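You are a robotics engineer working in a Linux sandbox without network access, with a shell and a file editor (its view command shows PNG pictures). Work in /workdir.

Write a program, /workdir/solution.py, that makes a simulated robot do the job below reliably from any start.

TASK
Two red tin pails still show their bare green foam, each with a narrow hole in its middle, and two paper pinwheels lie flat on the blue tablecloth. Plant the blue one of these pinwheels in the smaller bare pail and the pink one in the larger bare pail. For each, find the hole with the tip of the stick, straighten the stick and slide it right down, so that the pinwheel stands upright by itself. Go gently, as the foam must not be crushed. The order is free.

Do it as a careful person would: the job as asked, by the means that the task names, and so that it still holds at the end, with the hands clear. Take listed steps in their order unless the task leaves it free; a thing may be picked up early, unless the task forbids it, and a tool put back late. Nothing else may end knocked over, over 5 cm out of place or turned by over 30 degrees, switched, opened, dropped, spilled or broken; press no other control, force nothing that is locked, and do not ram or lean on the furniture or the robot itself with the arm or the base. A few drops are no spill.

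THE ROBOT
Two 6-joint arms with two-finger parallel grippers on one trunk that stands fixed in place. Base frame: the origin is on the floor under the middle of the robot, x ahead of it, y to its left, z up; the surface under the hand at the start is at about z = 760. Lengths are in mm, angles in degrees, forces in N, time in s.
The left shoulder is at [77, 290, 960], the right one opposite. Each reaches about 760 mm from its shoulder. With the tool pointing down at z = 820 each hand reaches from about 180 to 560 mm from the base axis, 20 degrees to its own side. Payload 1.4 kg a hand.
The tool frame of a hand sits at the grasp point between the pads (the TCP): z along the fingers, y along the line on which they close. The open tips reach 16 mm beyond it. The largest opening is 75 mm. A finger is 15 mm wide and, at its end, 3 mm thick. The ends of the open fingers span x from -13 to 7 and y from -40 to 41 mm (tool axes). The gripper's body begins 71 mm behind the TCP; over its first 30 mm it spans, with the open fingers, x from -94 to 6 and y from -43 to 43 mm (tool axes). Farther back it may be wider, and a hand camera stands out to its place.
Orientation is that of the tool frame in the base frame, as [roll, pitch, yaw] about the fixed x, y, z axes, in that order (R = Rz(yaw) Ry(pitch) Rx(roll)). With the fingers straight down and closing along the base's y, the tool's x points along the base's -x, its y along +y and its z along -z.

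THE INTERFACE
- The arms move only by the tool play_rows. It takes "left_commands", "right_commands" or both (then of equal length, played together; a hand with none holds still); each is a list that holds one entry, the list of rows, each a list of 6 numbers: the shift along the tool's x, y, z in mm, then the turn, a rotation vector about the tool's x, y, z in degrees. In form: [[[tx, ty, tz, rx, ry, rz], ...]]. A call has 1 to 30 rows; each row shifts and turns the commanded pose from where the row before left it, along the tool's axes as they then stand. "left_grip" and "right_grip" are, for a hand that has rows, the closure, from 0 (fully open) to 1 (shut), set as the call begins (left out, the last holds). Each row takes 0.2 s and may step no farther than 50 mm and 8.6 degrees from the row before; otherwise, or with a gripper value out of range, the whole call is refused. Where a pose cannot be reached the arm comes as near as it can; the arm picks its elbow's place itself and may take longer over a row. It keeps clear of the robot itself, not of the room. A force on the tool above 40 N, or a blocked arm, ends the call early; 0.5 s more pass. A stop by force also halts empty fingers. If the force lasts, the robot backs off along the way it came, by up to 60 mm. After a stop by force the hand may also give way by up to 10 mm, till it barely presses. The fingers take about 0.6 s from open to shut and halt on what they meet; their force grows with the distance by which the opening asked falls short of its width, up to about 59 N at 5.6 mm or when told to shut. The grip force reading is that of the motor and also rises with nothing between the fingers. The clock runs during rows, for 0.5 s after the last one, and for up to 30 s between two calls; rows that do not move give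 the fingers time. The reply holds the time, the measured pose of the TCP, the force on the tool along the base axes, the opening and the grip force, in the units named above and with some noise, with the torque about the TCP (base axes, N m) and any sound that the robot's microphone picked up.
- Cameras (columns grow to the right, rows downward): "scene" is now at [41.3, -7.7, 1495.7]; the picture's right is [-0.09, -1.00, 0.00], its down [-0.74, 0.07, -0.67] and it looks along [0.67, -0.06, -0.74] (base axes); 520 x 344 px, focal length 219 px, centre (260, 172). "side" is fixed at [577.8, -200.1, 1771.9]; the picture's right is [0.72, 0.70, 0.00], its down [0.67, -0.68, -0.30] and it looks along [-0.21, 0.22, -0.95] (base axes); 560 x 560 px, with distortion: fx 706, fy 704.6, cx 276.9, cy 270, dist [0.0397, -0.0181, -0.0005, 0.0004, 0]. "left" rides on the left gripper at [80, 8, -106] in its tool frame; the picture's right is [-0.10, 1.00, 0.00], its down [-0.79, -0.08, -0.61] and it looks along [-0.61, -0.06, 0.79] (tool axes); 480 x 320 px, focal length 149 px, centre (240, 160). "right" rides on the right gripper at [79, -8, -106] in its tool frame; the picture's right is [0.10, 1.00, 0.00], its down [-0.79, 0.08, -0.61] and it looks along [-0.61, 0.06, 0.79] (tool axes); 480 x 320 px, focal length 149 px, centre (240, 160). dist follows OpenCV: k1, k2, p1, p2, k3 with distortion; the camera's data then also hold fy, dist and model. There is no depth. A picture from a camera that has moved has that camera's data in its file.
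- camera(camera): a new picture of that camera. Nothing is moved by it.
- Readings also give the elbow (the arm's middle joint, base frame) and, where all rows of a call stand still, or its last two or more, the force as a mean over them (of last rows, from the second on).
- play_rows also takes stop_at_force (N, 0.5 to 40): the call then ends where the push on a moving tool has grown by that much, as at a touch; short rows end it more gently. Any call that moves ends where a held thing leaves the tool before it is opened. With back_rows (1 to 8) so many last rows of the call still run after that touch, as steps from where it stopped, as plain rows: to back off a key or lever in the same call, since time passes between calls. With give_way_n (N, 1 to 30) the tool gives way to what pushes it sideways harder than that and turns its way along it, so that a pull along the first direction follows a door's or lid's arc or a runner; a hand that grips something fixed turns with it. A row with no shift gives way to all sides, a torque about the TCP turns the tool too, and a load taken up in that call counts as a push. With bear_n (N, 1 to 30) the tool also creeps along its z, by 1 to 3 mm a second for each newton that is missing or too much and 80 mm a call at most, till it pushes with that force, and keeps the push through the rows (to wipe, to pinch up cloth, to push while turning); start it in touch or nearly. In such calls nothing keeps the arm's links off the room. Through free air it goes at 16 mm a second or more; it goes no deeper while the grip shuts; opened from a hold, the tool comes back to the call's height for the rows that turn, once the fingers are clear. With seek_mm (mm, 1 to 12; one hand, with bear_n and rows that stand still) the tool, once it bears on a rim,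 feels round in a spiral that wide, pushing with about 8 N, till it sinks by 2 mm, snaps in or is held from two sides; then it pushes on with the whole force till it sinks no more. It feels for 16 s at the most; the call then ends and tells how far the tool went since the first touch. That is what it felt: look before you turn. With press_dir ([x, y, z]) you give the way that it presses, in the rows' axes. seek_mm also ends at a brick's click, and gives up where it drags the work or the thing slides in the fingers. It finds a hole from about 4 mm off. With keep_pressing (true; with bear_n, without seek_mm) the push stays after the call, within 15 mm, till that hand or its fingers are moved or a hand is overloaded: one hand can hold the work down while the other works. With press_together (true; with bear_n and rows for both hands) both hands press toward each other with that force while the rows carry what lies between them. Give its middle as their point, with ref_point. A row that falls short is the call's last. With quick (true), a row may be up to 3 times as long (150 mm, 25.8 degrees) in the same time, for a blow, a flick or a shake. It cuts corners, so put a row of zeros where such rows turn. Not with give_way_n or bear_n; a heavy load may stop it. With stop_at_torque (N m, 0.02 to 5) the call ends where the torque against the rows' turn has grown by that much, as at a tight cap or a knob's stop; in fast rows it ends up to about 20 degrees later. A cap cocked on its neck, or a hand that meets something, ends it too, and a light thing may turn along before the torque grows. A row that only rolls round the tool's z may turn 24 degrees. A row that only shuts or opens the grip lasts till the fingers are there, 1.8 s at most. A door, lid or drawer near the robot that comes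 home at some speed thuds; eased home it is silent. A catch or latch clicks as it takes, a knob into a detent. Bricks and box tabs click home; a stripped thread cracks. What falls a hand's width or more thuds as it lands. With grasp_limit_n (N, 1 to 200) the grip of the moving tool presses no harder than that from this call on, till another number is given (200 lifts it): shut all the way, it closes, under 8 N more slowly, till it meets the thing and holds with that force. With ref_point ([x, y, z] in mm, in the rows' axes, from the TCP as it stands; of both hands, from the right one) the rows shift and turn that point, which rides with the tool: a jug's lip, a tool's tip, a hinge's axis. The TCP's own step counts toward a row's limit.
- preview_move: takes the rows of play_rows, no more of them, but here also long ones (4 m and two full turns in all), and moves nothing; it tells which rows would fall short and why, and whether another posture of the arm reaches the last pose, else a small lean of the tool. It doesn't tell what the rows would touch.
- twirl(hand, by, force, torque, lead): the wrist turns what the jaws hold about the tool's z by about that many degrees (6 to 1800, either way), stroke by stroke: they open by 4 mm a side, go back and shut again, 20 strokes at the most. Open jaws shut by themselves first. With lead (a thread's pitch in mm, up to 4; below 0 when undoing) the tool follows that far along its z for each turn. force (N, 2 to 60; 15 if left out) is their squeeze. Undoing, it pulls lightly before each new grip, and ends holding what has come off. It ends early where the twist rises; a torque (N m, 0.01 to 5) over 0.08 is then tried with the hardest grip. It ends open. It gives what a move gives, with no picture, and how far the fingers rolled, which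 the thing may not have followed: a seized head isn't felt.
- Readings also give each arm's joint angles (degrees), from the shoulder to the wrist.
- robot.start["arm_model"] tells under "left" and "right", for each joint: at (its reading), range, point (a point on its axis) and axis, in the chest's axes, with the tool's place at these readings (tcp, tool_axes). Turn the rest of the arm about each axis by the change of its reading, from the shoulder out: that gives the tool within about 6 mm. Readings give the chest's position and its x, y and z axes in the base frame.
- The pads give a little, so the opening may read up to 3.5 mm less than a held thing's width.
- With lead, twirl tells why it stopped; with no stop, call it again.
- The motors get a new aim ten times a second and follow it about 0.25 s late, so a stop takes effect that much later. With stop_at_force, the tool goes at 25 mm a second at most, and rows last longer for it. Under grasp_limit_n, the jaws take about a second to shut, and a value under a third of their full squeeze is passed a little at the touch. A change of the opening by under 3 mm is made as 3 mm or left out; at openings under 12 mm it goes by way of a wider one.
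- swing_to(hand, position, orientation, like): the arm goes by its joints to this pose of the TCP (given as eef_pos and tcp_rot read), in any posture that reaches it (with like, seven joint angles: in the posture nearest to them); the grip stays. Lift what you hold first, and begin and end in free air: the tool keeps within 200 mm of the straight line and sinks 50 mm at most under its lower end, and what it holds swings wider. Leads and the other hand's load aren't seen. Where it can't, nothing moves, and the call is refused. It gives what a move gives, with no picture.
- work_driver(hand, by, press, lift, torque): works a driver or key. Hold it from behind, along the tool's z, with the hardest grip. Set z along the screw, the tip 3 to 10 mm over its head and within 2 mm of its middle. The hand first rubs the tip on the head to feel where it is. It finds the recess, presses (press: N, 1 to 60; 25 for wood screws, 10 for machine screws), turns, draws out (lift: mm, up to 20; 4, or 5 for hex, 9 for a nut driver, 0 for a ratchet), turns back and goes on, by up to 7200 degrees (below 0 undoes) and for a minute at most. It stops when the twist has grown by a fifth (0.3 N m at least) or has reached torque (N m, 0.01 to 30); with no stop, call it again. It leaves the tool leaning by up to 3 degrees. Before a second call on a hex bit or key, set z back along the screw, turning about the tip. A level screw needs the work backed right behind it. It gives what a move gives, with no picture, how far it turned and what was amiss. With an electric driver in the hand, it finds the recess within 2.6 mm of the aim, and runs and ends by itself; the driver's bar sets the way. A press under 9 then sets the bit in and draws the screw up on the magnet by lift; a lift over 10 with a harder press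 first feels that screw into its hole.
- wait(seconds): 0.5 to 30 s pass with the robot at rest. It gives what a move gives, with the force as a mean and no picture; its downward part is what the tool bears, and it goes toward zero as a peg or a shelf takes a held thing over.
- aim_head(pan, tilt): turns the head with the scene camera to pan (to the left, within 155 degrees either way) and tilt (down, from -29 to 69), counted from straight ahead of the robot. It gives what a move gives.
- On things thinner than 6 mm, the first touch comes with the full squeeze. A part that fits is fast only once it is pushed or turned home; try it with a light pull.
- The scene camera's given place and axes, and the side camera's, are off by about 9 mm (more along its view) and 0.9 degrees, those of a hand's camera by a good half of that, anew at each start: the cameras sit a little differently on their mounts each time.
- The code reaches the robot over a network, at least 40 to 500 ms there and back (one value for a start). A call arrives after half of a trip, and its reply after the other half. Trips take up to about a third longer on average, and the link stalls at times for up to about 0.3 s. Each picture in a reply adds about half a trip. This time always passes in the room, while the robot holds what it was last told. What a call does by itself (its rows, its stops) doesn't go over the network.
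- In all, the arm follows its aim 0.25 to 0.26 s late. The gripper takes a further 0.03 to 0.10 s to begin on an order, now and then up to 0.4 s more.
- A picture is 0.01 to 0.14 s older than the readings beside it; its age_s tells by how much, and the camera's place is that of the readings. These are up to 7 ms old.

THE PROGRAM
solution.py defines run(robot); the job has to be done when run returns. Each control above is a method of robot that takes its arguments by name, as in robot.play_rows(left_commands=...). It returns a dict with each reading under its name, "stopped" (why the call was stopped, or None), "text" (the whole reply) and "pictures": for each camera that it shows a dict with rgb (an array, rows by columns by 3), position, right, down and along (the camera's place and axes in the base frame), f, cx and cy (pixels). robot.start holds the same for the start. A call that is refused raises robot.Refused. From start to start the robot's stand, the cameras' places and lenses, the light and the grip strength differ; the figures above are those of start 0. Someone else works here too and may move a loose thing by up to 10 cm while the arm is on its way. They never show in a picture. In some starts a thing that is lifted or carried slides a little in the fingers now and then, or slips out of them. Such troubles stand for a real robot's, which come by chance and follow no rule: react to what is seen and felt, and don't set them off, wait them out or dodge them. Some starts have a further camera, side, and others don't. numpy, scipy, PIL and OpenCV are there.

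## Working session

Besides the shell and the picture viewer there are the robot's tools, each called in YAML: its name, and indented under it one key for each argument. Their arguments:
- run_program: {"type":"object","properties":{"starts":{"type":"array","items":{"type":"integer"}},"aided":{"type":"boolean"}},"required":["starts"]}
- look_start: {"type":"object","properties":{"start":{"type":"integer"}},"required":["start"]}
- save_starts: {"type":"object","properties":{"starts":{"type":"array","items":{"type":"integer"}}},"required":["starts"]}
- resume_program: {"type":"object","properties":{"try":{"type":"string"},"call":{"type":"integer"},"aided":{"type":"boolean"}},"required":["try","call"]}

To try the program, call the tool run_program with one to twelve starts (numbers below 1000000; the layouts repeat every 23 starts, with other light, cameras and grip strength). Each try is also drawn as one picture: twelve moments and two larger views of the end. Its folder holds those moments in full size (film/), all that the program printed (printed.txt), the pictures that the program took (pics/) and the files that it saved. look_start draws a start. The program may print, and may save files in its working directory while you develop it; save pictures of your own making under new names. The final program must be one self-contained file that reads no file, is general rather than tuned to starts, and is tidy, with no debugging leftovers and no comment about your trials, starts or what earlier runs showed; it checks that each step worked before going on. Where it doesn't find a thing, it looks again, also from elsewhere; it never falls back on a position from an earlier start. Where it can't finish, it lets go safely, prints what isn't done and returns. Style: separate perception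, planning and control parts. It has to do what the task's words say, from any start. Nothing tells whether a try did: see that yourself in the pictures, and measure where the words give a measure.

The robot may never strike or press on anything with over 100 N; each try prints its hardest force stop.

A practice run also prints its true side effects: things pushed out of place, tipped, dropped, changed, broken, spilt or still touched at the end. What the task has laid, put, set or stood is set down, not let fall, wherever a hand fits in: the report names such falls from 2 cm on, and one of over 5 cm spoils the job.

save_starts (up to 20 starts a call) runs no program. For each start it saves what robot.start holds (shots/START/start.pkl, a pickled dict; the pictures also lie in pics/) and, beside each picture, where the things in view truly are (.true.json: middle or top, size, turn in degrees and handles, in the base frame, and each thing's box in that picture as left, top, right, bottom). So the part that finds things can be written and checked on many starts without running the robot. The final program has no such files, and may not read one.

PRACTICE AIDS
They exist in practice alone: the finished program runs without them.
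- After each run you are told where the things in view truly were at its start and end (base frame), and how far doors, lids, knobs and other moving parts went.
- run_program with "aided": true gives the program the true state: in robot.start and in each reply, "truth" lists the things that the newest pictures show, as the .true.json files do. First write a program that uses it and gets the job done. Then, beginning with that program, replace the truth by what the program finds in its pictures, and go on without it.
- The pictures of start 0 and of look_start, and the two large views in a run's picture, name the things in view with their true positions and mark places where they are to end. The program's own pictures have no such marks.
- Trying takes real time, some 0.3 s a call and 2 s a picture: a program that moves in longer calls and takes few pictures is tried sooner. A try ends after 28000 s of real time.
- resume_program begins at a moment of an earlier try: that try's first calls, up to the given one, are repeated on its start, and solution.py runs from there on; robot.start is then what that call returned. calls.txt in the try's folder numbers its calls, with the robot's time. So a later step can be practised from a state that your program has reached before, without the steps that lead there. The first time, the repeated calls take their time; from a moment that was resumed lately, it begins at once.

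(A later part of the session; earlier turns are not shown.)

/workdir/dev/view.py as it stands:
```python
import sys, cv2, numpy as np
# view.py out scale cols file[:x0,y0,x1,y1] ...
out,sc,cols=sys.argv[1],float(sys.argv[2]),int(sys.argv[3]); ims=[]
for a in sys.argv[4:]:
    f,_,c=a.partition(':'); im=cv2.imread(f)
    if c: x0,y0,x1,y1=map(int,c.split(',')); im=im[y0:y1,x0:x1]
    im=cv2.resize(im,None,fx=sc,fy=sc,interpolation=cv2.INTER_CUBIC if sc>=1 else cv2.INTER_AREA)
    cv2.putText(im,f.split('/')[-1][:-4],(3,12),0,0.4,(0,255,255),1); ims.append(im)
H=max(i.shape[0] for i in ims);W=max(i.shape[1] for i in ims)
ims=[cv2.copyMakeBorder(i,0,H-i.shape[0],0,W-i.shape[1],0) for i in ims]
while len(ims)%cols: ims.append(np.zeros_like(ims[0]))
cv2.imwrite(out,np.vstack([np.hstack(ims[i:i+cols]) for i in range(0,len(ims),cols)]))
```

View /workdir/dev/m.png

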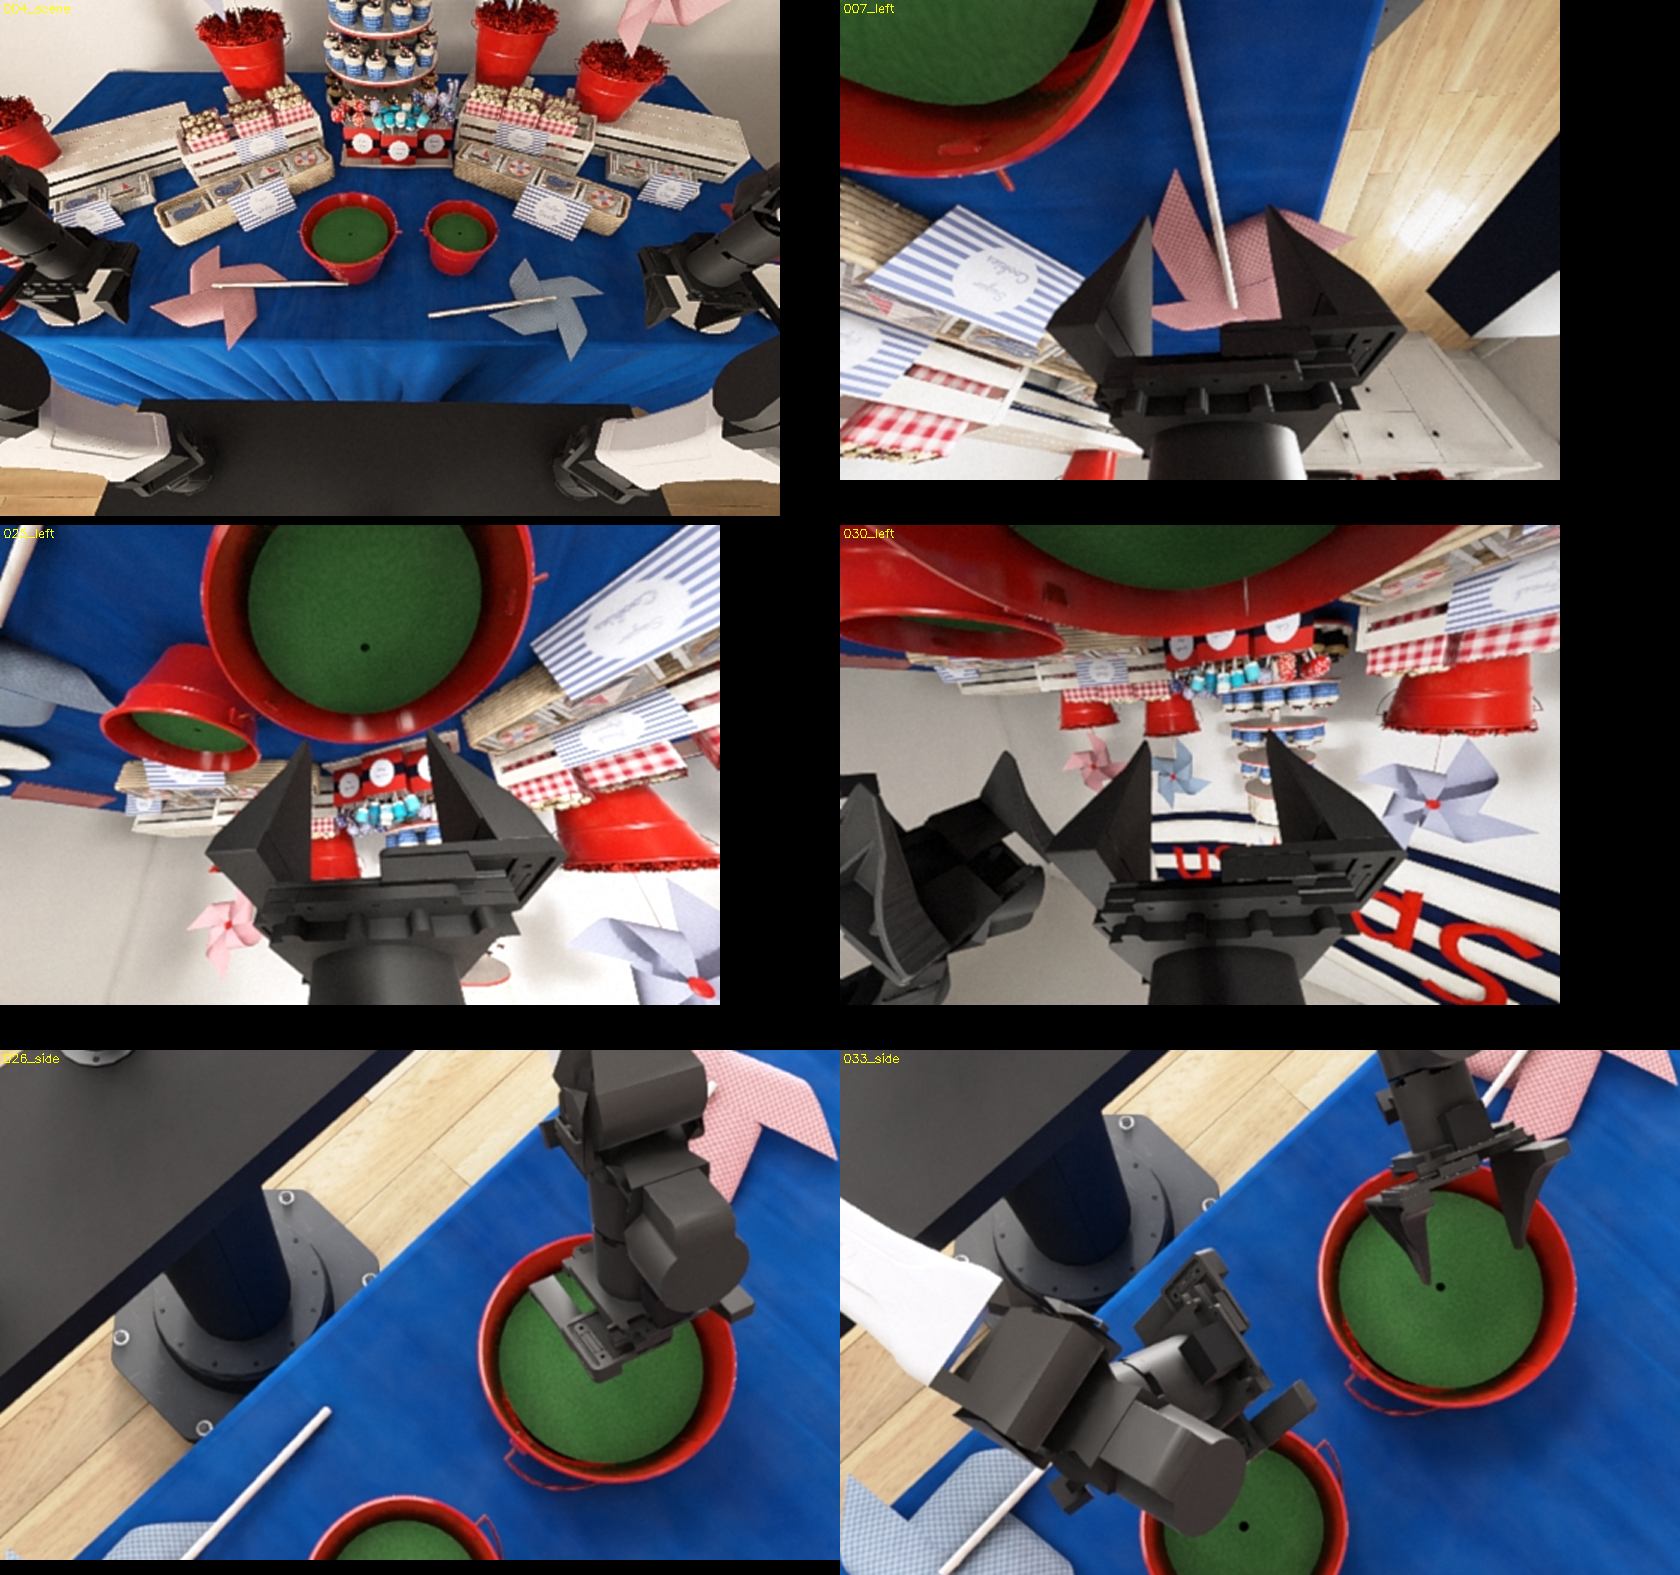

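```bash
cd /workdir; cat > dev/base.py <<'E'
import numpy as np, pickle, cv2
from scipy.spatial.transform import Rotation as Rot
from scipy.optimize import least_squares
np.set_printoptions(precision=2,suppress=True,linewidth=170)
UP=np.array([0,0,1.])
def unit(v): v=np.asarray(v,float); return v/np.linalg.norm(v)
def rv(v): return Rot.from_rotvec(v).as_matrix()
def lg(R): return Rot.from_matrix(R).as_rotvec()
def frame(z,x):
    z=unit(z); x=np.array(x,float); x=unit(x-z*(x@z))
    return np.c_[x,np.cross(z,x),z]
def rpy(R): return Rot.from_matrix(R).as_euler('xyz',degrees=True).tolist()
class Chain:
    def __init__(s,start,side):
        m=start['arm_model'][side]
        s.at=np.array(m['at']); s.range=np.array(m['range']); s.point=np.array(m['point']); s.axis=np.array(m['axis'])
        s.tcp=np.array(m['tcp']); s.R=Rot.from_matrix(np.array(m['tool_axes']).T).as_matrix()
        s.o=np.array(start['chest position']); s.idx=[i for i in range(7) if s.range[i,1]>s.range[i,0]]
    def fk(s,q):
        R=np.eye(3); t=np.zeros(3); P=[];A=[]
        for i in s.idx:
            P.append(R@s.point[i]+t+s.o); A.append(R@unit(s.axis[i]))
            Ri=rv(unit(s.axis[i])*np.radians(q[i]-s.at[i]))
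            t=t+R@(s.point[i]-Ri@s.point[i]); R=R@Ri
        return R@s.tcp+t+s.o,R@s.R,np.array(P),np.array(A)
    def jac(s,q):
        p,R,P,A=s.fk(q)
        return np.vstack([np.cross(A,p-P).T,A.T])
class Arm:
    def __init__(s,robot,side,log):
        s.robot=robot; s.side=side; s.chain=Chain(robot.start,side); s.log=log; s.read(robot.start); s.cp,s.cR=s.p.copy(),s.R.copy()
    def read(s,r):
        s.r=r; s.p=np.array(r[s.side+'_eef_pos']); s.R=Rot.from_euler('xyz',r[s.side+'_tcp_rot'],degrees=True).as_matrix()
        s.q=np.array(r[s.side+'_joint angles']); s.f=np.array(r[s.side+'_force']); s.open=r[s.side+'_opening']
    def lag(s):
        return np.degrees(np.linalg.solve(s.chain.jac(s.q),np.r_[s.cp-s.p,lg(s.cR@s.R.T)]))
    def note(s,tag):
        s.log.append((tag,s.side,s.cp.copy(),s.cR.copy(),s.r))
        print(f"{tag:8s} t{s.r['clock']:6.1f} p{s.p} e{s.cp-s.p} lag{s.lag()} f{s.f} o{s.open} {s.r['stopped'] or ''}")
    def swing(s,p,R,tag='swing'):
        s.read(s.robot.swing_to(hand=s.side,position=list(map(float,p)),orientation=rpy(R))); s.cp,s.cR=np.array(p,float),R; s.note(tag)
    def move(s,p,R=None,step=15,turn=5,tag='move',grip=None,hold=0,**kw):
        p=np.array(p,float); R=s.cR if R is None else R
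        w=lg(R@s.cR.T); n=max(1,int(np.ceil(max(np.linalg.norm(p-s.cp)/step,np.degrees(np.linalg.norm(w))/turn))))
        poses=[(s.cp+(p-s.cp)*k/n,rv(w*k/n)@s.cR) for k in range(1,n+1)]+[(p,R)]*hold
        if grip is not None: kw[s.side+'_grip']=grip
        while poses:
            rows=[]
            for pp,RR in poses[:30]:
                rows.append(np.r_[s.cR.T@(pp-s.cp),np.degrees(lg(s.cR.T@RR))].tolist()); s.cp,s.cR=pp,RR
            poses=poses[30:]
            s.read(s.robot.play_rows(**{s.side+'_commands':[rows]},**kw))
            if s.r['stopped']: print(s.r['text']); break
        s.note(tag)
def thing(r,name):
    for t in r['truth']:
        if t['name']==name: return t
def snap(robot,log,*cams):
    for c in cams:
        r=robot.camera(camera=c); log.append(('cam',c,r))
        print('   cam',c,[(t['name'][:10],t['centre'],t['yaw'],t['tilt']) for t in r.get('truth',[]) if t['name'].endswith('pinwheel') and t['name'] in('small blue pinwheel','medium pink pinwheel')])
    return r
E
cat > dev/e2.py <<'E'
def run(robot):
    log=[]; L=Arm(robot,'left',log); R=Arm(robot,'right',log)
    D=frame([0,0,-1],[-1,0,0])
    try:
        L.swing([250,400,1010],D)
        robot.aim_head(pan=-15,tilt=52)
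        c=np.array([382,-240,793.]); u=unit([0.087,-0.996,0.178]); tip=c-145*u
        n=unit(UP-u*(u@UP)); p=np.radians(30)
        z=-n*np.cos(p)-u*np.sin(p); G=frame(z,-u); g=tip+110*u
        R.swing(g-z*150,G); snap(robot,log,'right')
        R.move(g-z*50,grip=0.4); snap(robot,log,'right')
        R.move(g,step=8); snap(robot,log,'right')
        R.move(g,grip=1,hold=5); snap(robot,log,'right')
        R.move(g+[0,0,80],step=8); snap(robot,log,'right','scene')
        a=np.radians(35); V=frame([np.cos(a)*np.cos(p),np.sin(a)*np.cos(p),-np.sin(p)],-UP)
        R.move([420,-260,1010],V); snap(robot,log,'right','scene')
        R.move([550,-175,1020],V)
        R.move([550,-175,985],V,step=5)
        Ro=frame([0.45,-0.5,-1],[-1,1,0]); 
        L.swing(np.array([380,10,1040])-Ro@[80,8,-106],Ro)
        snap(robot,log,'right','left','scene','side')
        for d in ([0,0,1],[1,0,0],[0,1,0]):
            for sg in (1,-1,-1,1):
                for k in range(3): R.move(R.cp+np.array(d)*sg*2.5,tag=str(d[0]*sg)+str(d[1]*sg)+str(d[2]*sg))
        R.read(robot.wait(seconds=5)); R.note('wait')
        R.read(robot.wait(seconds=20)); R.note('wait')
    finally:
        pickle.dump(log,open('log.pkl','wb'))
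E
cat dev/base.py dev/e2.py > solution.py
```

```text
(no output)
```

run_program:
  starts: [0]
  aided: true

```text
start 0: the program ran to its end; ended at 96 s after 61 calls; force stops 0; side effects: pinwheel f is still touched; picture: runs/005_start0/film.png
truly, at the start (base frame, mm): small blue pinwheel middle [382.0, -240.0, 793.0], turned 5.0 degrees; small right foam hole top [550.0, -175.0, 785.0], turned -90.0 degrees; medium pink pinwheel middle [435.0, 251.0, 797.0], turned -172.0 degrees; floral foam block middle [530.0, 90.0, 818.0], turned -88.0 degrees; medium tin pail middle [530.0, 90.0, 831.0], turned -90.0 degrees; right small pinwheel vanes middle [393.0, -372.0, 790.0], turned to 7.3 degrees (shut 0.0, open 360.0); floral foam block middle [550.0, -175.0, 810.0], turned -90.0 degrees; small tin pail middle [550.0, -175.0, 823.0], turned -90.0 degrees; left medium pail handle middle [578.0, 90.0, 828.0], turned to -0.0 degrees (shut 0.0, open 276.0); left medium pinwheel vanes middle [415.0, 392.0, 793.0], turned to 9.2 degrees (shut 0.0, open 360.0); right small pail handle middle [591.0, -175.0, 827.0], turned to -0.0 degrees (shut 0.0, open 266.0)
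truly, at the end (base frame, mm): small blue pinwheel middle [549.0, -176.0, 1016.0], turned 124.0 degrees; medium pink pinwheel middle [435.0, 251.0, 797.0], turned -172.0 degrees; right small pinwheel vanes middle [572.0, -163.0, 1146.0], turned to 9.0 degrees (shut 0.0, open 360.0); right small pail handle middle [591.0, -175.0, 827.0], turned to -0.0 degrees (shut 0.0, open 266.0); floral foam block middle [550.0, -175.0, 810.0], turned -90.0 degrees; small tin pail middle [550.0, -175.0, 823.0], turned -90.0 degrees; floral foam block middle [530.0, 90.0, 818.0], turned -88.0 degrees; medium tin pail middle [530.0, 90.0, 831.0], turned -90.0 degrees; left medium pail handle middle [578.0, 90.0, 828.0], turned to -0.0 degrees (shut 0.0, open 276.0); striped menu card middle [677.0, -454.0, 799.0], turned -121.0 degrees; wrapped lifebuoy biscuit middle [817.0, -387.0, 831.0], turned -122.0 degrees; wrapped sailboat biscuit middle [877.0, -285.0, 831.0], turned -123.0 degrees; wrapped sailboat biscuit middle [816.0, -387.0, 813.0], turned -120.0 degrees; wrapped sailboat biscuit middle [875.0, -285.0, 813.0], turned -123.0 degrees; marshmallow pop middle [923.0, -78.0, 872.0], turned -89.0 degrees; marshmallow pop middle [923.0, -53.0, 868.0], turned -89.0 degrees
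truly, parts that move: right small pinwheel vanes turns from 0 (shut) to 360 (open) degrees: 7.3 at the start, 6.8 to 9 on the way, 9 at the end; left medium pail handle turns from 0 (shut) to 276 (open) degrees: -0 at the start, -0 to -0 on the way, -0 at the end; left medium pinwheel vanes turns from 0 (shut) to 360 (open) degrees: 9.2 at the start, 9.2 to 9.2 on the way, 9.2 at the end; right small pail handle turns from 0 (shut) to 266 (open) degrees: -0 at the start, -0 to -0 on the way, -0 at the end
lag[ 0.07 -0.83  0.27 -0.06  0.18  0.07] f[ 3.9 -0.1 -0.7] o6.6 
-100     t  51.8 p[ 549.  -175.1  980. ] e[-1.5  0.1  5. ] lag[ 0.1  -0.89  0.37 -0.1   0.22  0.04] f[5.2 0.3 0.2] o6.6 
-100     t  52.8 p[ 545.7 -175.5  979.2] e[-0.7  0.5  5.8] lag[ 0.11 -0.83  0.25 -0.23  0.12 -0.03] f[3.5 0.3 0.4] o6.6 
-100     t  53.8 p[ 544.2 -176.5  979.6] e[-1.7  1.5  5.4] lag[ 0.19 -0.92  0.43 -0.28 -0.05 -0.16] f[8.3 1.  1.4] o6.6 
100      t  54.8 p[ 544.3 -176.5  979.2] e[0.7 1.5 5.8] lag[ 0.15 -0.45 -0.26 -0.04 -0.09 -0.19] f[ 1.7 -0.6 -0.8] o6.6 
100      t  55.8 p[ 544.7 -177.   979.5] e[2.8 2.  5.5] lag[ 0.11  0.07 -0.87  0.1  -0.31 -0.29] f[-3.6 -0.8 -2. ] o6.6 
100      t  57.0 p[ 547.4 -176.6  983.1] e[2.6 1.6 1.9] lag[ 0.08  0.45 -0.89  0.28 -0.26 -0.3 ] f[-7.3 -0.2 -1.4] o6.6 
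010      t  58.0 p[ 547.4 -175.3  983.4] e[2.6 2.8 1.6] lag[ 0.31  0.46 -0.8   0.09  0.1  -0.05] f[-3.8 -1.5 -1.6] o6.6 
010      t  59.0 p[ 547.2 -172.   983.6] e[2.8 2.  1.4] lag[ 0.26  0.44 -0.71 -0.03  0.29  0.15] f[-5.1 -0.9 -1.9] o6.6 
010      t  60.0 p[ 547.3 -169.5  983.8] e[2.7 2.  1.2] lag[ 0.25  0.44 -0.67 -0.07  0.27  0.19] f[-1.1 -1.1 -0.4] o6.6 
0-10     t  61.0 p[ 547.4 -171.1  983.9] e[2.6 1.1 1.1] lag[ 0.09  0.42 -0.63 -0.02  0.06  0.04] f[-3.7 -1.3 -1.2] o6.6 
0-10     t  62.0 p[ 547.9 -172.   983.9] e[ 2.1 -0.5  1.1] lag[-0.15  0.29 -0.49  0.04 -0.23 -0.17] f[-1.5  0.3 -0.1] o6.6 
0-10     t  63.0 p[ 548.4 -174.4  983.9] e[ 1.6 -0.6  1.1] lag[-0.16  0.24 -0.5   0.23 -0.29 -0.32] f[-3.   0.9 -1. ] o6.6 
0-10     t  64.0 p[ 548.8 -176.2  984.2] e[ 1.2 -1.3  0.8] lag[-0.28  0.18 -0.37  0.21 -0.47 -0.45] f[-1.4  1.1 -0.4] o6.6 
0-10     t  65.0 p[ 549.1 -178.5  984.5] e[ 0.9 -1.5  0.5] lag[-0.26  0.14 -0.32  0.28 -0.35 -0.42] f[1.1 0.9 0.9] o6.6 
0-10     t  66.0 p[ 549.7 -181.2  984.5] e[ 0.3 -1.3  0.5] lag[-0.24  0.09 -0.34  0.48 -0.4  -0.46] f[-3.8  1.5 -1.6] o6.6 
010      t  67.0 p[ 549.6 -179.9  984.6] e[ 0.4 -0.1  0.4] lag[-0.01  0.09 -0.29  0.32 -0.02 -0.25] f[-1.1 -0.4 -0.7] o6.6 
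010      t  68.0 p[ 549.2 -178.6  984.3] e[0.8 1.1 0.7] lag[ 0.15  0.19 -0.49  0.38  0.09 -0.11] f[-0.8 -0.6  0. ] o6.6 
010      t  69.1 p[ 548.9 -176.3  984.3] e[1.1 1.3 0.7] lag[ 0.22  0.22 -0.51  0.31  0.3   0.1 ] f[-2.9 -1.   0. ] o6.6 
wait     t  74.9 p[ 548.9 -176.1  984.4] e[1.1 1.1 0.6] lag[ 0.19  0.22 -0.49  0.3   0.28  0.08] f[-2.5 -1.2 -0.7] o6.6 
wait     t  95.7 p[ 548.9 -175.8  984.5] e[1.1 0.8 0.5] lag[ 0.15  0.22 -0.47  0.29  0.24  0.06] f[-0.7  0.  -0.9] o6.6
```

```bash
cd /workdir; head -44 runs/005_start0/printed.txt | cut -c1-170; P=runs/005_start0/pics; ls $P | grep png | tr '\n' ' '; python3 dev/view.py dev/m.png 1.1 3 $(ls $P/*.png | grep -v 000_ | grep -v side)
```

```text
swing    t   1.5 p[ 252.5  402.1 1009.6] e[-2.5 -2.1  0.4] lag[-0.07 -0.39  0.29  0.42 -0.52 -0.37] f[ 1.5 -0.4  0.9] o75.0 
swing    t   4.3 p[ 385.7 -257.1  931.6] e[-2.25  0.55 -3.7 ] lag[-0.1   0.44  0.5   0.01 -0.27  0.27] f[-1.6  0.2  2.2] o75.0 
   cam right [('small blue', [382.0, -240.0, 793.0], 5.0, 80), ('medium pin', [435.0, 251.0, 797.0], -172.0, 80)]
move     t   7.0 p[ 383.2 -225.1  836.6] e[-2.72  2.47 -2.72] lag[ 0.14  0.51  0.32 -0.14 -0.61 -0.08] f[ 0.4 -1.2  2. ] o45.1 
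   cam right [('small blue', [382.0, -240.0, 793.0], 5.0, 80), ('medium pin', [435.0, 251.0, 797.0], -172.0, 80)]
move     t   9.6 p[ 381.1 -208.5  790.6] e[-2.1   2.83 -3.73] lag[ 0.26  0.85  0.06 -0.26 -0.54  0.23] f[ 1.1 -1.4  3.1] o45.1 
   cam right [('small blue', [382.0, -240.0, 793.0], 5.0, 80), ('medium pin', [435.0, 251.0, 797.0], -172.0, 80)]
move     t  12.4 p[ 380.  -207.2  789.5] e[-1.    1.53 -2.63] lag[ 0.15  0.59 -0.01 -0.22 -0.27  0.12] f[-0.4 -1.4  1.2] o6.6 
   cam right [('small blue', [383.0, -240.0, 793.0], 4.0, 80), ('medium pin', [435.0, 251.0, 797.0], -172.0, 80)]
move     t  15.7 p[ 376.4 -206.9  861.3] e[2.6  1.23 5.57] lag[ 0.1  -0.63 -0.5   0.38 -0.28  0.07] f[ 3.2 -0.8 -2.4] o6.6 
   cam right [('small blue', [380.0, -239.0, 864.0], 4.0, 80), ('medium pin', [435.0, 251.0, 797.0], -172.0, 80)]
   cam scene [('small blue', [380.0, -239.0, 864.0], 4.0, 80), ('medium pin', [435.0, 251.0, 797.0], -172.0, 80)]
move     t  22.9 p[ 419.  -259.6 1006.3] e[ 1.  -0.4  3.7] lag[-0.23 -0.4   0.08 -0.58 -0.53 -0.38] f[0.9 2.5 1.1] o6.6 
   cam right [('small blue', [419.0, -258.0, 1038.0], 124.0, 2), ('medium pin', [435.0, 251.0, 797.0], -172.0, 80)]
   cam scene [('small blue', [419.0, -258.0, 1038.0], 124.0, 2), ('medium pin', [435.0, 251.0, 797.0], -172.0, 80)]
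move     t  26.9 p[ 548.1 -175.9 1019.2] e[1.9 0.9 0.8] lag[ 0.14  0.48 -0.91  0.59  0.24  0.11] f[-5.9 -2.  -2.6] o6.6 
move     t  29.2 p[ 548.8 -175.8  990. ] e[ 1.2  0.8 -5. ] lag[ 0.11  0.67  0.09 -0.47  0.14  0.04] f[ 0.  -0.3  4.7] o6.6 
swing    t  31.0 p[ 461.4  -87.9 1001.1] e[ 0.61  2.42 -4.21] lag[-0.27  0.3   0.15  0.29 -0.13  0.15] f[ 8.1 -7.4  4. ] o75.0 
   cam right [('small blue', [549.0, -176.0, 1021.0], 124.0, 1), ('medium pin', [435.0, 251.0, 797.0], -172.0, 80)]
   cam left [('small blue', [549.0, -176.0, 1021.0], 124.0, 1), ('medium pin', [435.0, 251.0, 797.0], -172.0, 80)]
   cam scene [('small blue', [549.0, -176.0, 1021.0], 124.0, 1), ('medium pin', [435.0, 251.0, 797.0], -172.0, 80)]
   cam side [('small blue', [549.0, -176.0, 1021.0], 124.0, 1), ('medium pin', [435.0, 251.0, 797.0], -172.0, 80)]
001      t  33.8 p[ 549.1 -175.5  989.5] e[ 0.9  0.5 -2. ] lag[ 0.1   0.37 -0.14 -0.06  0.2   0.08] f[-2.3 -0.3  0.2] o6.6 
001      t  34.9 p[ 548.7 -175.6  989.5] e[1.3 0.6 0.5] lag[ 0.1   0.27 -0.53  0.31  0.19  0.08] f[-4.4  0.  -3.4] o6.6 
001      t  35.8 p[ 548.4 -175.5  989.7] e[1.6 0.5 2.8] lag[ 0.08  0.16 -0.85  0.64  0.16  0.06] f[-2.9 -0.9 -0.9] o6.6 
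00-1     t  36.8 p[ 548.4 -175.4  989.7] e[1.6 0.4 0.3] lag[ 0.06  0.3  -0.44  0.1   0.15  0.05] f[-1.6  0.2 -0.8] o6.6 
00-1     t  37.8 p[ 548.4 -175.3  989.4] e[ 1.6  0.3 -1.9] lag[ 0.05  0.42 -0.07 -0.38  0.14  0.04] f[ 0.1 -0.8  2.4] o6.6 
00-1     t  38.8 p[ 549.3 -175.3  989.6] e[ 0.7  0.3 -4.6] lag[ 0.08  0.51  0.21 -0.44  0.2   0.08] f[ 1.  -0.5  1.1] o6.6 
00-1     t  39.8 p[ 549.4 -175.7  986.8] e[ 0.6  0.7 -4.3] lag[ 0.15  0.48  0.18 -0.4   0.27  0.07] f[-0.6 -0.3  1.6] o6.6 
00-1     t  40.8 p[ 549.  -175.7  983.8] e[ 1.   0.7 -3.8] lag[ 0.14  0.5   0.11 -0.46  0.25  0.06] f[ 0.  -0.6  2.2] o6.6 
00-1     t  41.8 p[ 549.5 -175.1  981.2] e[ 0.5  0.1 -3.7] lag[ 0.05  0.39  0.23 -0.44  0.16  0.05] f[-0.3 -0.1  1.4] o6.6 
001      t  42.8 p[ 549.4 -175.1  981.4] e[ 0.6  0.1 -1.4] lag[ 0.05  0.27 -0.16  0.07  0.16  0.05] f[ 1.3 -1.2 -0.1] o6.6 
001      t  43.9 p[ 549.4 -175.1  981.4] e[0.6 0.1 1.1] lag[ 0.05  0.11 -0.55  0.62  0.16  0.05] f[-1.4 -0.3 -0.2] o6.6 
001      t  44.8 p[ 547.9 -175.7  980.1] e[2.1 0.7 4.9] lag[ 0.09 -0.01 -0.9   0.54  0.13  0.04] f[-2.9 -1.8 -2.5] o6.6 
100      t  45.8 p[ 550.8 -175.2  984.9] e[1.7 0.2 0.1] lag[ 0.08  0.38 -0.65  0.42  0.28  0.08] f[-3.5 -0.4 -1.7] o6.6 
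100      t  46.8 p[ 553.3 -174.9  984.8] e[ 1.7 -0.1  0.2] lag[-0.    0.39 -0.71  0.51  0.12  0.02] f[-4.9 -1.2 -1. ] o6.6 
100      t  47.8 p[ 555.5 -175.2  986.2] e[ 2.   0.2 -1.2] lag[ 0.01  0.61 -0.75  0.46  0.06 -0.02] f[-4.  -0.5 -2.1] o6.6 
-100     t  48.8 p[ 555.2 -174.3  986.6] e[-0.2 -0.7 -1.6] lag[-0.05  0.13 -0.02  0.2   0.09  0.  ] f[-0.4 -0.7  0.2] o6.6 
-100     t  49.8 p[ 553.3 -174.7  983.4] e[-0.8 -0.3  1.6] lag[ 0.05 -0.33  0.07  0.2   0.23  0.05] f[ 3.  -0.2  0.2] o6.6 
-100     t  50.8 p[ 551.2 -175.   979.9] e[-1.2  0.   5.1] lag[ 0.07 -0.83  0.27 -0.06  0.18  0.07] f[ 3.9 -0.1 -0.7] o6.6 
-100     t  51.8 p[ 549.  -175.1  980. ] e[-1.5  0.1  5. ] lag[ 0.1  -0.89  0.37 -0.1   0.22  0.04] f[5.2 0.3 0.2] o6.6 
-100     t  52.8 p[ 545.7 -175.5  979.2] e[-0.7  0.5  5.8] lag[ 0.11 -0.83  0.25 -0.23  0.12 -0.03] f[3.5 0.3 0.4] o6.6 
-100     t  53.8 p[ 544.2 -176.5  979.6] e[-1.7  1.5  5.4] lag[ 0.19 -0.92  0.43 -0.28 -0.05 -0.16] f[8.3 1.  1.4] o6.6 
100      t  54.8 p[ 544.3 -176.5  979.2] e[0.7 1.5 5.8] lag[ 0.15 -0.45 -0.26 -0.04 -0.09 -0.19] f[ 1.7 -0.6 -0.8] o6.6 
000_left.png 000_right.png 000_scene.png 000_side.png 004_right.png 007_right.png 009_right.png 012_right.png 014_right.png 015_scene.png 018_right.png 019_scene.png 024_right.png 025_left.png 026_scene.png 027_side.png 
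```

View /workdir/dev/m.png

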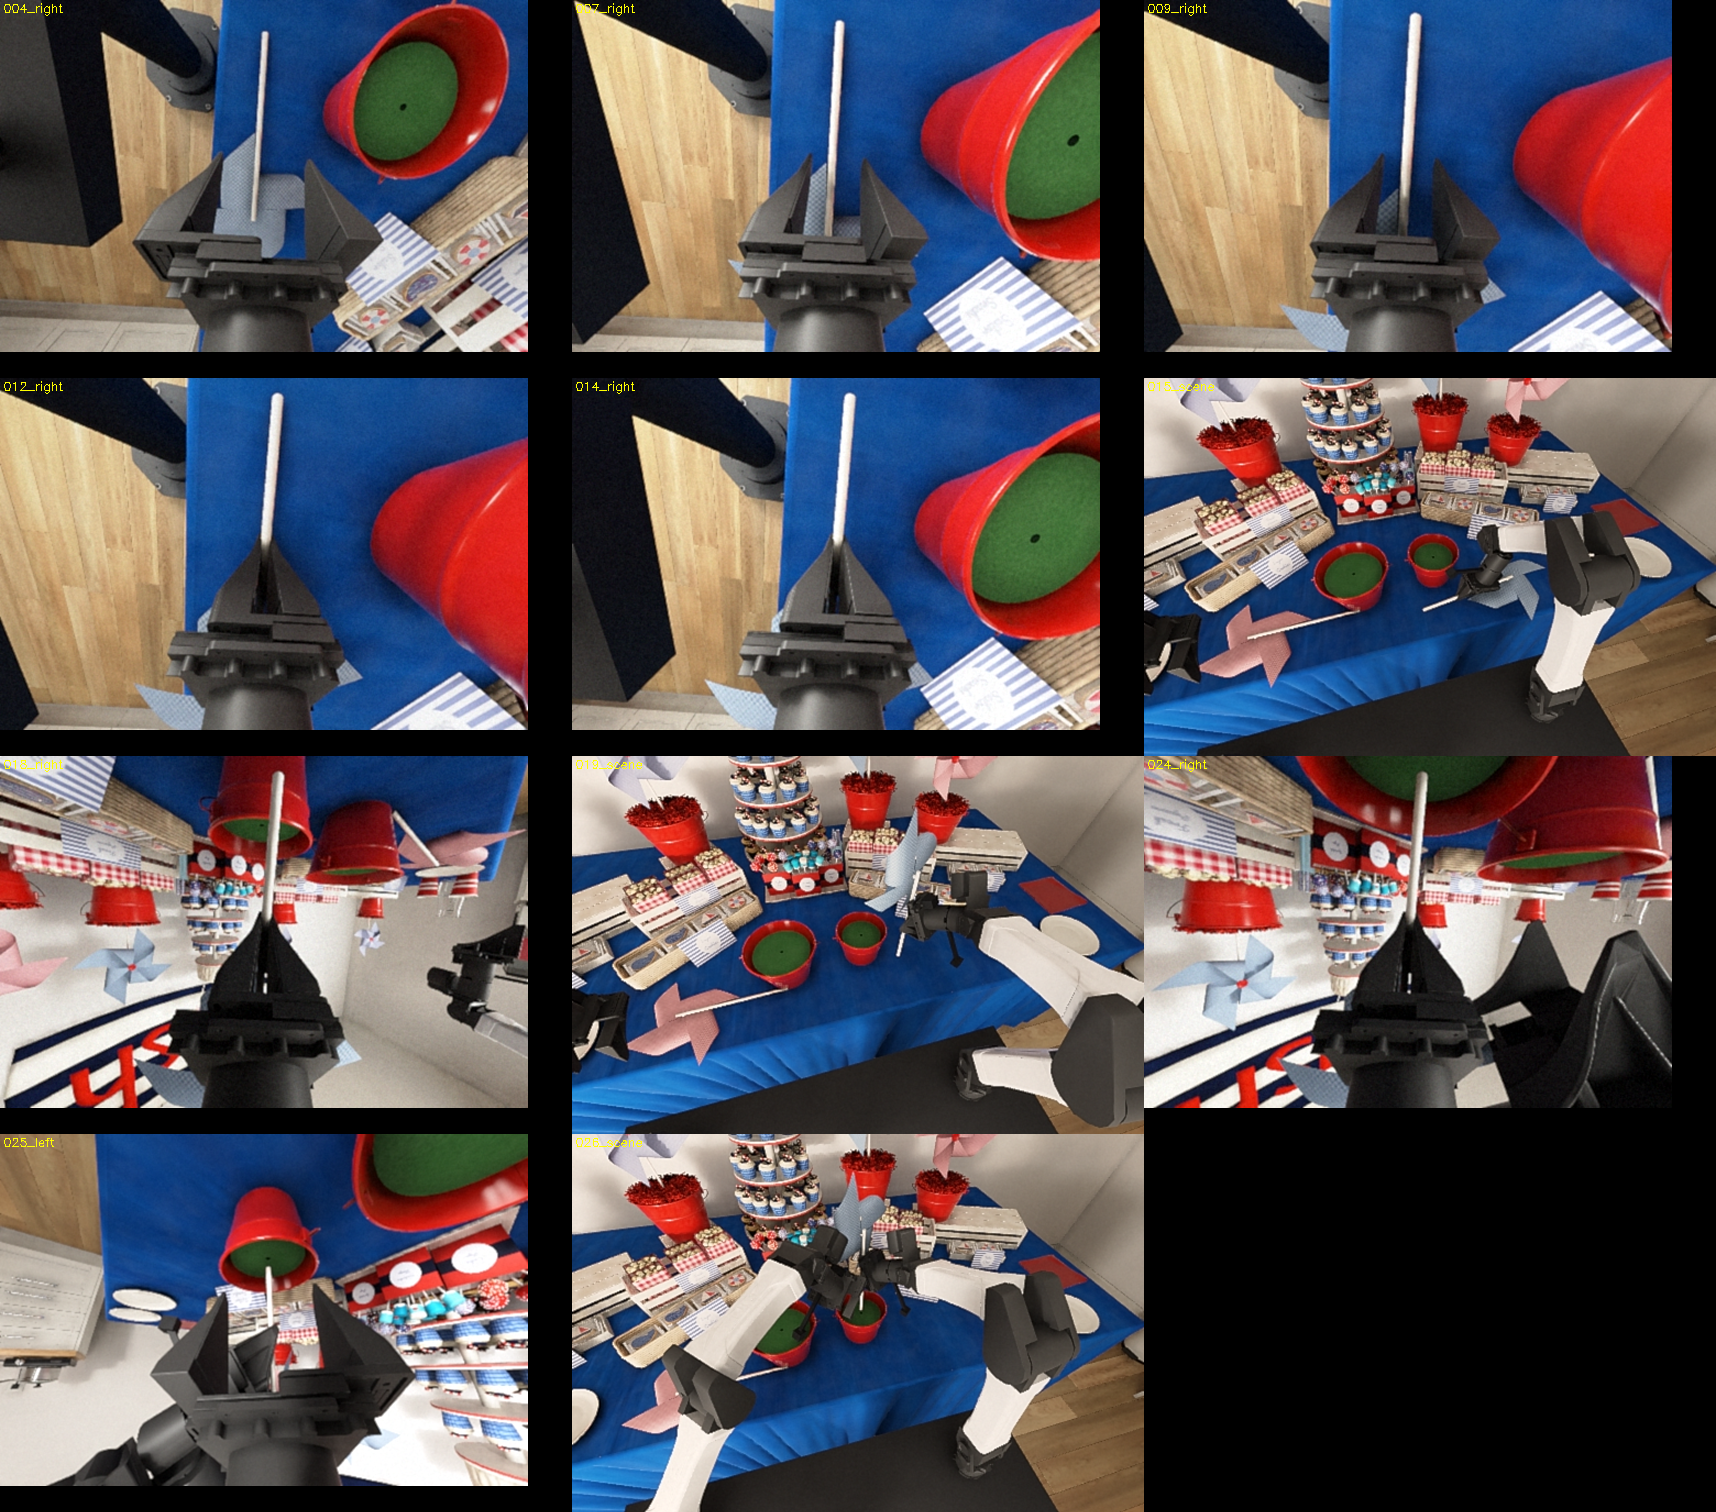

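```bash
cd /workdir; sed -n 14,26p runs/005_start0/calls.txt | cut -c1-150; cat > dev/e3.py <<'E'
def run(robot):
    log=[]; L=Arm(robot,'left',log); R=Arm(robot,'right',log)
    p=np.radians(30);a=np.radians(35); V=frame([np.cos(a)*np.cos(p),np.sin(a)*np.cos(p),-np.sin(p)],-UP)
    R.cp,R.cR=np.array([550,-175,985.]),V
    try:
        R.move([562,-175,995],step=4)
        R.move([562,-175,975],step=4)
        for z in np.arange(973,945,-2.):
            R.move([562,-175,z],hold=2)
            if z in (965,955): snap(robot,log,'right','left')
        snap(robot,log,'right','left')
        R.move([562,-175,995],step=4)
        snap(robot,log,'right','left')
    finally:
        pickle.dump(log,open('log.pkl','wb'))
E
cat dev/base.py dev/e3.py > solution.py
```

```text
14 22.9 s play_rows
15 23.3 s camera
16 23.8 s camera
17 26.9 s play_rows
18 29.2 s play_rows
19 31.0 s swing_to
20 31.3 s camera
21 31.8 s camera
22 32.2 s camera
23 32.7 s camera
24 33.8 s play_rows
25 34.9 s play_rows
26 35.8 s play_rows
```

resume_program:
  try: "005_start0"
  call: 19
  aided: true

```text
start 0: the program ran to its end; ended at 61 s after 25 calls; force stops 0; side effects: pinwheel f is still touched; picture: runs/006_start0/film.png
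truly, at the start (base frame, mm): small blue pinwheel middle [382.0, -240.0, 793.0], turned 5.0 degrees; small right foam hole top [550.0, -175.0, 785.0], turned -90.0 degrees; medium pink pinwheel middle [435.0, 251.0, 797.0], turned -172.0 degrees; floral foam block middle [530.0, 90.0, 818.0], turned -88.0 degrees; medium tin pail middle [530.0, 90.0, 831.0], turned -90.0 degrees; right small pinwheel vanes middle [393.0, -372.0, 790.0], turned to 7.3 degrees (shut 0.0, open 360.0); floral foam block middle [550.0, -175.0, 810.0], turned -90.0 degrees; small tin pail middle [550.0, -175.0, 823.0], turned -90.0 degrees; left medium pail handle middle [578.0, 90.0, 828.0], turned to -0.0 degrees (shut 0.0, open 276.0); left medium pinwheel vanes middle [415.0, 392.0, 793.0], turned to 9.2 degrees (shut 0.0, open 360.0); right small pail handle middle [591.0, -175.0, 827.0], turned to -0.0 degrees (shut 0.0, open 266.0)
truly, at the end (base frame, mm): small blue pinwheel middle [562.0, -175.0, 1015.0], turned 124.0 degrees; small right foam hole top [552.0, -174.0, 785.0], turned -90.0 degrees; medium pink pinwheel middle [435.0, 251.0, 797.0], turned -172.0 degrees; right small pail handle middle [591.0, -175.0, 827.0], turned to -0.0 degrees (shut 0.0, open 266.0); right small pinwheel vanes middle [588.0, -162.0, 1144.0], turned to 13.9 degrees (shut 0.0, open 360.0); floral foam block middle [552.0, -174.0, 810.0], turned -90.0 degrees; small tin pail middle [550.0, -175.0, 823.0], turned -90.0 degrees; floral foam block middle [530.0, 90.0, 818.0], turned -88.0 degrees; medium tin pail middle [530.0, 90.0, 831.0], turned -90.0 degrees; left medium pail handle middle [578.0, 90.0, 828.0], turned to -0.0 degrees (shut 0.0, open 276.0); striped menu card middle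 [677.0, -454.0, 799.0], turned -121.0 degrees; wrapped lifebuoy biscuit middle [817.0, -387.0, 831.0], turned -122.0 degrees; wrapped sailboat biscuit middle [877.0, -285.0, 831.0], turned -123.0 degrees; wrapped sailboat biscuit middle [816.0, -387.0, 813.0], turned -120.0 degrees; marshmallow pop middle [923.0, -78.0, 872.0], turned -89.0 degrees; wrapped sailboat biscuit middle [875.0, -285.0, 813.0], turned -123.0 degrees
truly, parts that move: right small pinwheel vanes turns from 0 (shut) to 360 (open) degrees: 7.3 at the start, 6.8 to 13.9 on the way, 13.9 at the end; left medium pail handle turns from 0 (shut) to 276 (open) degrees: -0 at the start, -0 to -0 on the way, -0 at the end; left medium pinwheel vanes turns from 0 (shut) to 360 (open) degrees: 9.2 at the start, 9.2 to 9.2 on the way, 9.2 at the end; right small pail handle turns from 0 (shut) to 266 (open) degrees: -0 at the start, -0 to -0 on the way, -0 at the end
e[ 0.8 -0.4 -6.1] lag[-0.05  0.66  0.32 -0.65  0.01 -0.06] f[-0.2  0.   1.2] o6.6 
move     t  40.1 p[ 561.7 -174.7  973.8] e[ 0.3 -0.3 -6.8] lag[-0.02  0.69  0.3  -0.44  0.06 -0.03] f[ 0.7 -0.1  1. ] o6.6 
move     t  41.5 p[ 562.5 -174.6  971.5] e[-0.5 -0.4 -6.5] lag[-0.04  0.54  0.42 -0.38 -0.05 -0.1 ] f[0.1 0.2 2.2] o6.6 
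   cam right [('small blue', [562.0, -174.0, 1003.0], 124.0, 1), ('medium pin', [435.0, 251.0, 797.0], -172.0, 80)]
   cam left [('small blue', [562.0, -175.0, 1003.0], 124.0, 1), ('medium pin', [435.0, 251.0, 797.0], -172.0, 80)]
move     t  43.9 p[ 562.9 -174.5  968.7] e[-0.9 -0.5 -5.7] lag[-0.07  0.42  0.39 -0.2  -0.14 -0.22] f[ 0.4 -1.   2.4] o6.6 
move     t  45.2 p[ 563.  -174.7  968. ] e[-1.  -0.3 -7. ] lag[-0.05  0.55  0.43 -0.26 -0.19 -0.31] f[-0.1  0.9  2.2] o6.6 
move     t  46.6 p[ 563.7 -174.6  967.9] e[-1.7 -0.4 -8.9] lag[-0.04  0.65  0.51 -0.11 -0.14 -0.29] f[-0.1 -0.4  2.2] o6.6 
move     t  48.0 p[ 564.2 -174.3  967.8] e[ -2.2  -0.7 -10.8] lag[-0.05  0.78  0.55  0.05 -0.1  -0.33] f[ 0.7 -0.4  3.7] o6.6 
move     t  49.4 p[ 564.7 -174.6  967.4] e[ -2.7  -0.4 -12.4] lag[-0.02  0.89  0.61  0.11 -0.14 -0.36] f[-0.1 -0.7  3.4] o6.6 
   cam right [('small blue', [564.0, -175.0, 999.0], 124.0, 2), ('medium pin', [435.0, 251.0, 797.0], -172.0, 80)]
   cam left [('small blue', [564.0, -175.0, 999.0], 124.0, 2), ('medium pin', [435.0, 251.0, 797.0], -172.0, 80)]
move     t  51.8 p[ 565.5 -174.6  967.1] e[ -3.5  -0.4 -14.1] lag[ 0.01  0.96  0.68  0.29 -0.07 -0.34] f[-0.9  0.2  3.9] o6.6 
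move     t  53.2 p[ 566.1 -173.8  967.2] e[ -4.1  -1.2 -16.2] lag[-0.07  1.06  0.79  0.42 -0.09 -0.42] f[0.  0.3 3.2] o6.6 
move     t  54.6 p[ 566.7 -173.6  967.2] e[ -4.7  -1.4 -18.2] lag[-0.03  1.15  0.91  0.52  0.07 -0.4 ] f[ 0.2 -0.5  4.7] o6.6 
move     t  56.1 p[ 567.1 -173.5  967.1] e[ -5.1  -1.5 -20.1] lag[-0.06  1.3   0.98  0.55 -0.03 -0.42] f[0.5 0.7 3.8] o6.6 
   cam right [('small blue', [566.0, -174.0, 999.0], 124.0, 3), ('medium pin', [435.0, 251.0, 797.0], -172.0, 80)]
   cam left [('small blue', [566.0, -174.0, 999.0], 124.0, 3), ('medium pin', [435.0, 251.0, 797.0], -172.0, 80)]
move     t  60.1 p[ 561.7 -175.   984.2] e[ 0.3  0.  10.8] lag[ 0.05 -1.06 -0.35  0.27  0.1  -0.3 ] f[ 0.2  0.5 -2.9] o6.6 
   cam right [('small blue', [562.0, -175.0, 1015.0], 124.0, 2), ('medium pin', [435.0, 251.0, 797.0], -172.0, 80)]
   cam left [('small blue', [562.0, -175.0, 1015.0], 124.0, 2), ('medium pin', [435.0, 251.0, 797.0], -172.0, 80)]
```

```bash
cd /workdir; cat > dev/e3.py <<'E'
def run(robot):
    log=[]; L=Arm(robot,'left',log); R=Arm(robot,'right',log)
    p=np.radians(30);a=np.radians(35); V=frame([np.cos(a)*np.cos(p),np.sin(a)*np.cos(p),-np.sin(p)],-UP)
    R.cp,R.cR=np.array([550,-175,985.]),V
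    R.note=lambda tag: R.log.append((tag,R.side,R.cp.copy(),R.cR.copy(),R.r))
    try:
        for dx,dy in [(x,0) for x in (-4,-3,-2,-1,0,1,2,3,4)]+[(0,y) for y in (-3,-2,-1,1,2,3)]:
            R.move([550+dx,-175+dy,1000],step=5)
            R.move([550+dx,-175+dy,966],step=4,hold=2); a=R.p.copy()
            R.move([550+dx,-175+dy,960],step=2,hold=2); b=R.p.copy()
            R.move([550+dx,-175+dy,953],step=2,hold=2); c=R.p.copy()
            print(dx,dy,a,b,c,R.f)
            R.move([550+dx,-175+dy,1000],step=5)
        R.move([550,-175,966],step=4,hold=2)
        snap(robot,log,'right','left')
    finally:
        pickle.dump(log,open('log.pkl','wb'))
E
cat dev/base.py dev/e3.py > solution.py;  P=runs/006_start0/pics; ls $P; python3 dev/view.py dev/m.png 4 3 $(ls $P/*right.png | tail -4 | head -3| sed 's/$/:190,0,310,70/') $(ls $P/*left.png | tail -4 | head -3 | sed 's/$/:185,80,305,150/'); cp dev/m.png dev/m2.png
```

```text
034_right.json
034_right.png
035_left.json
035_left.png
042_right.json
042_right.png
043_left.json
043_left.png
049_right.json
049_right.png
050_left.json
050_left.png
053_right.json
053_right.png
054_left.json
054_left.png
```

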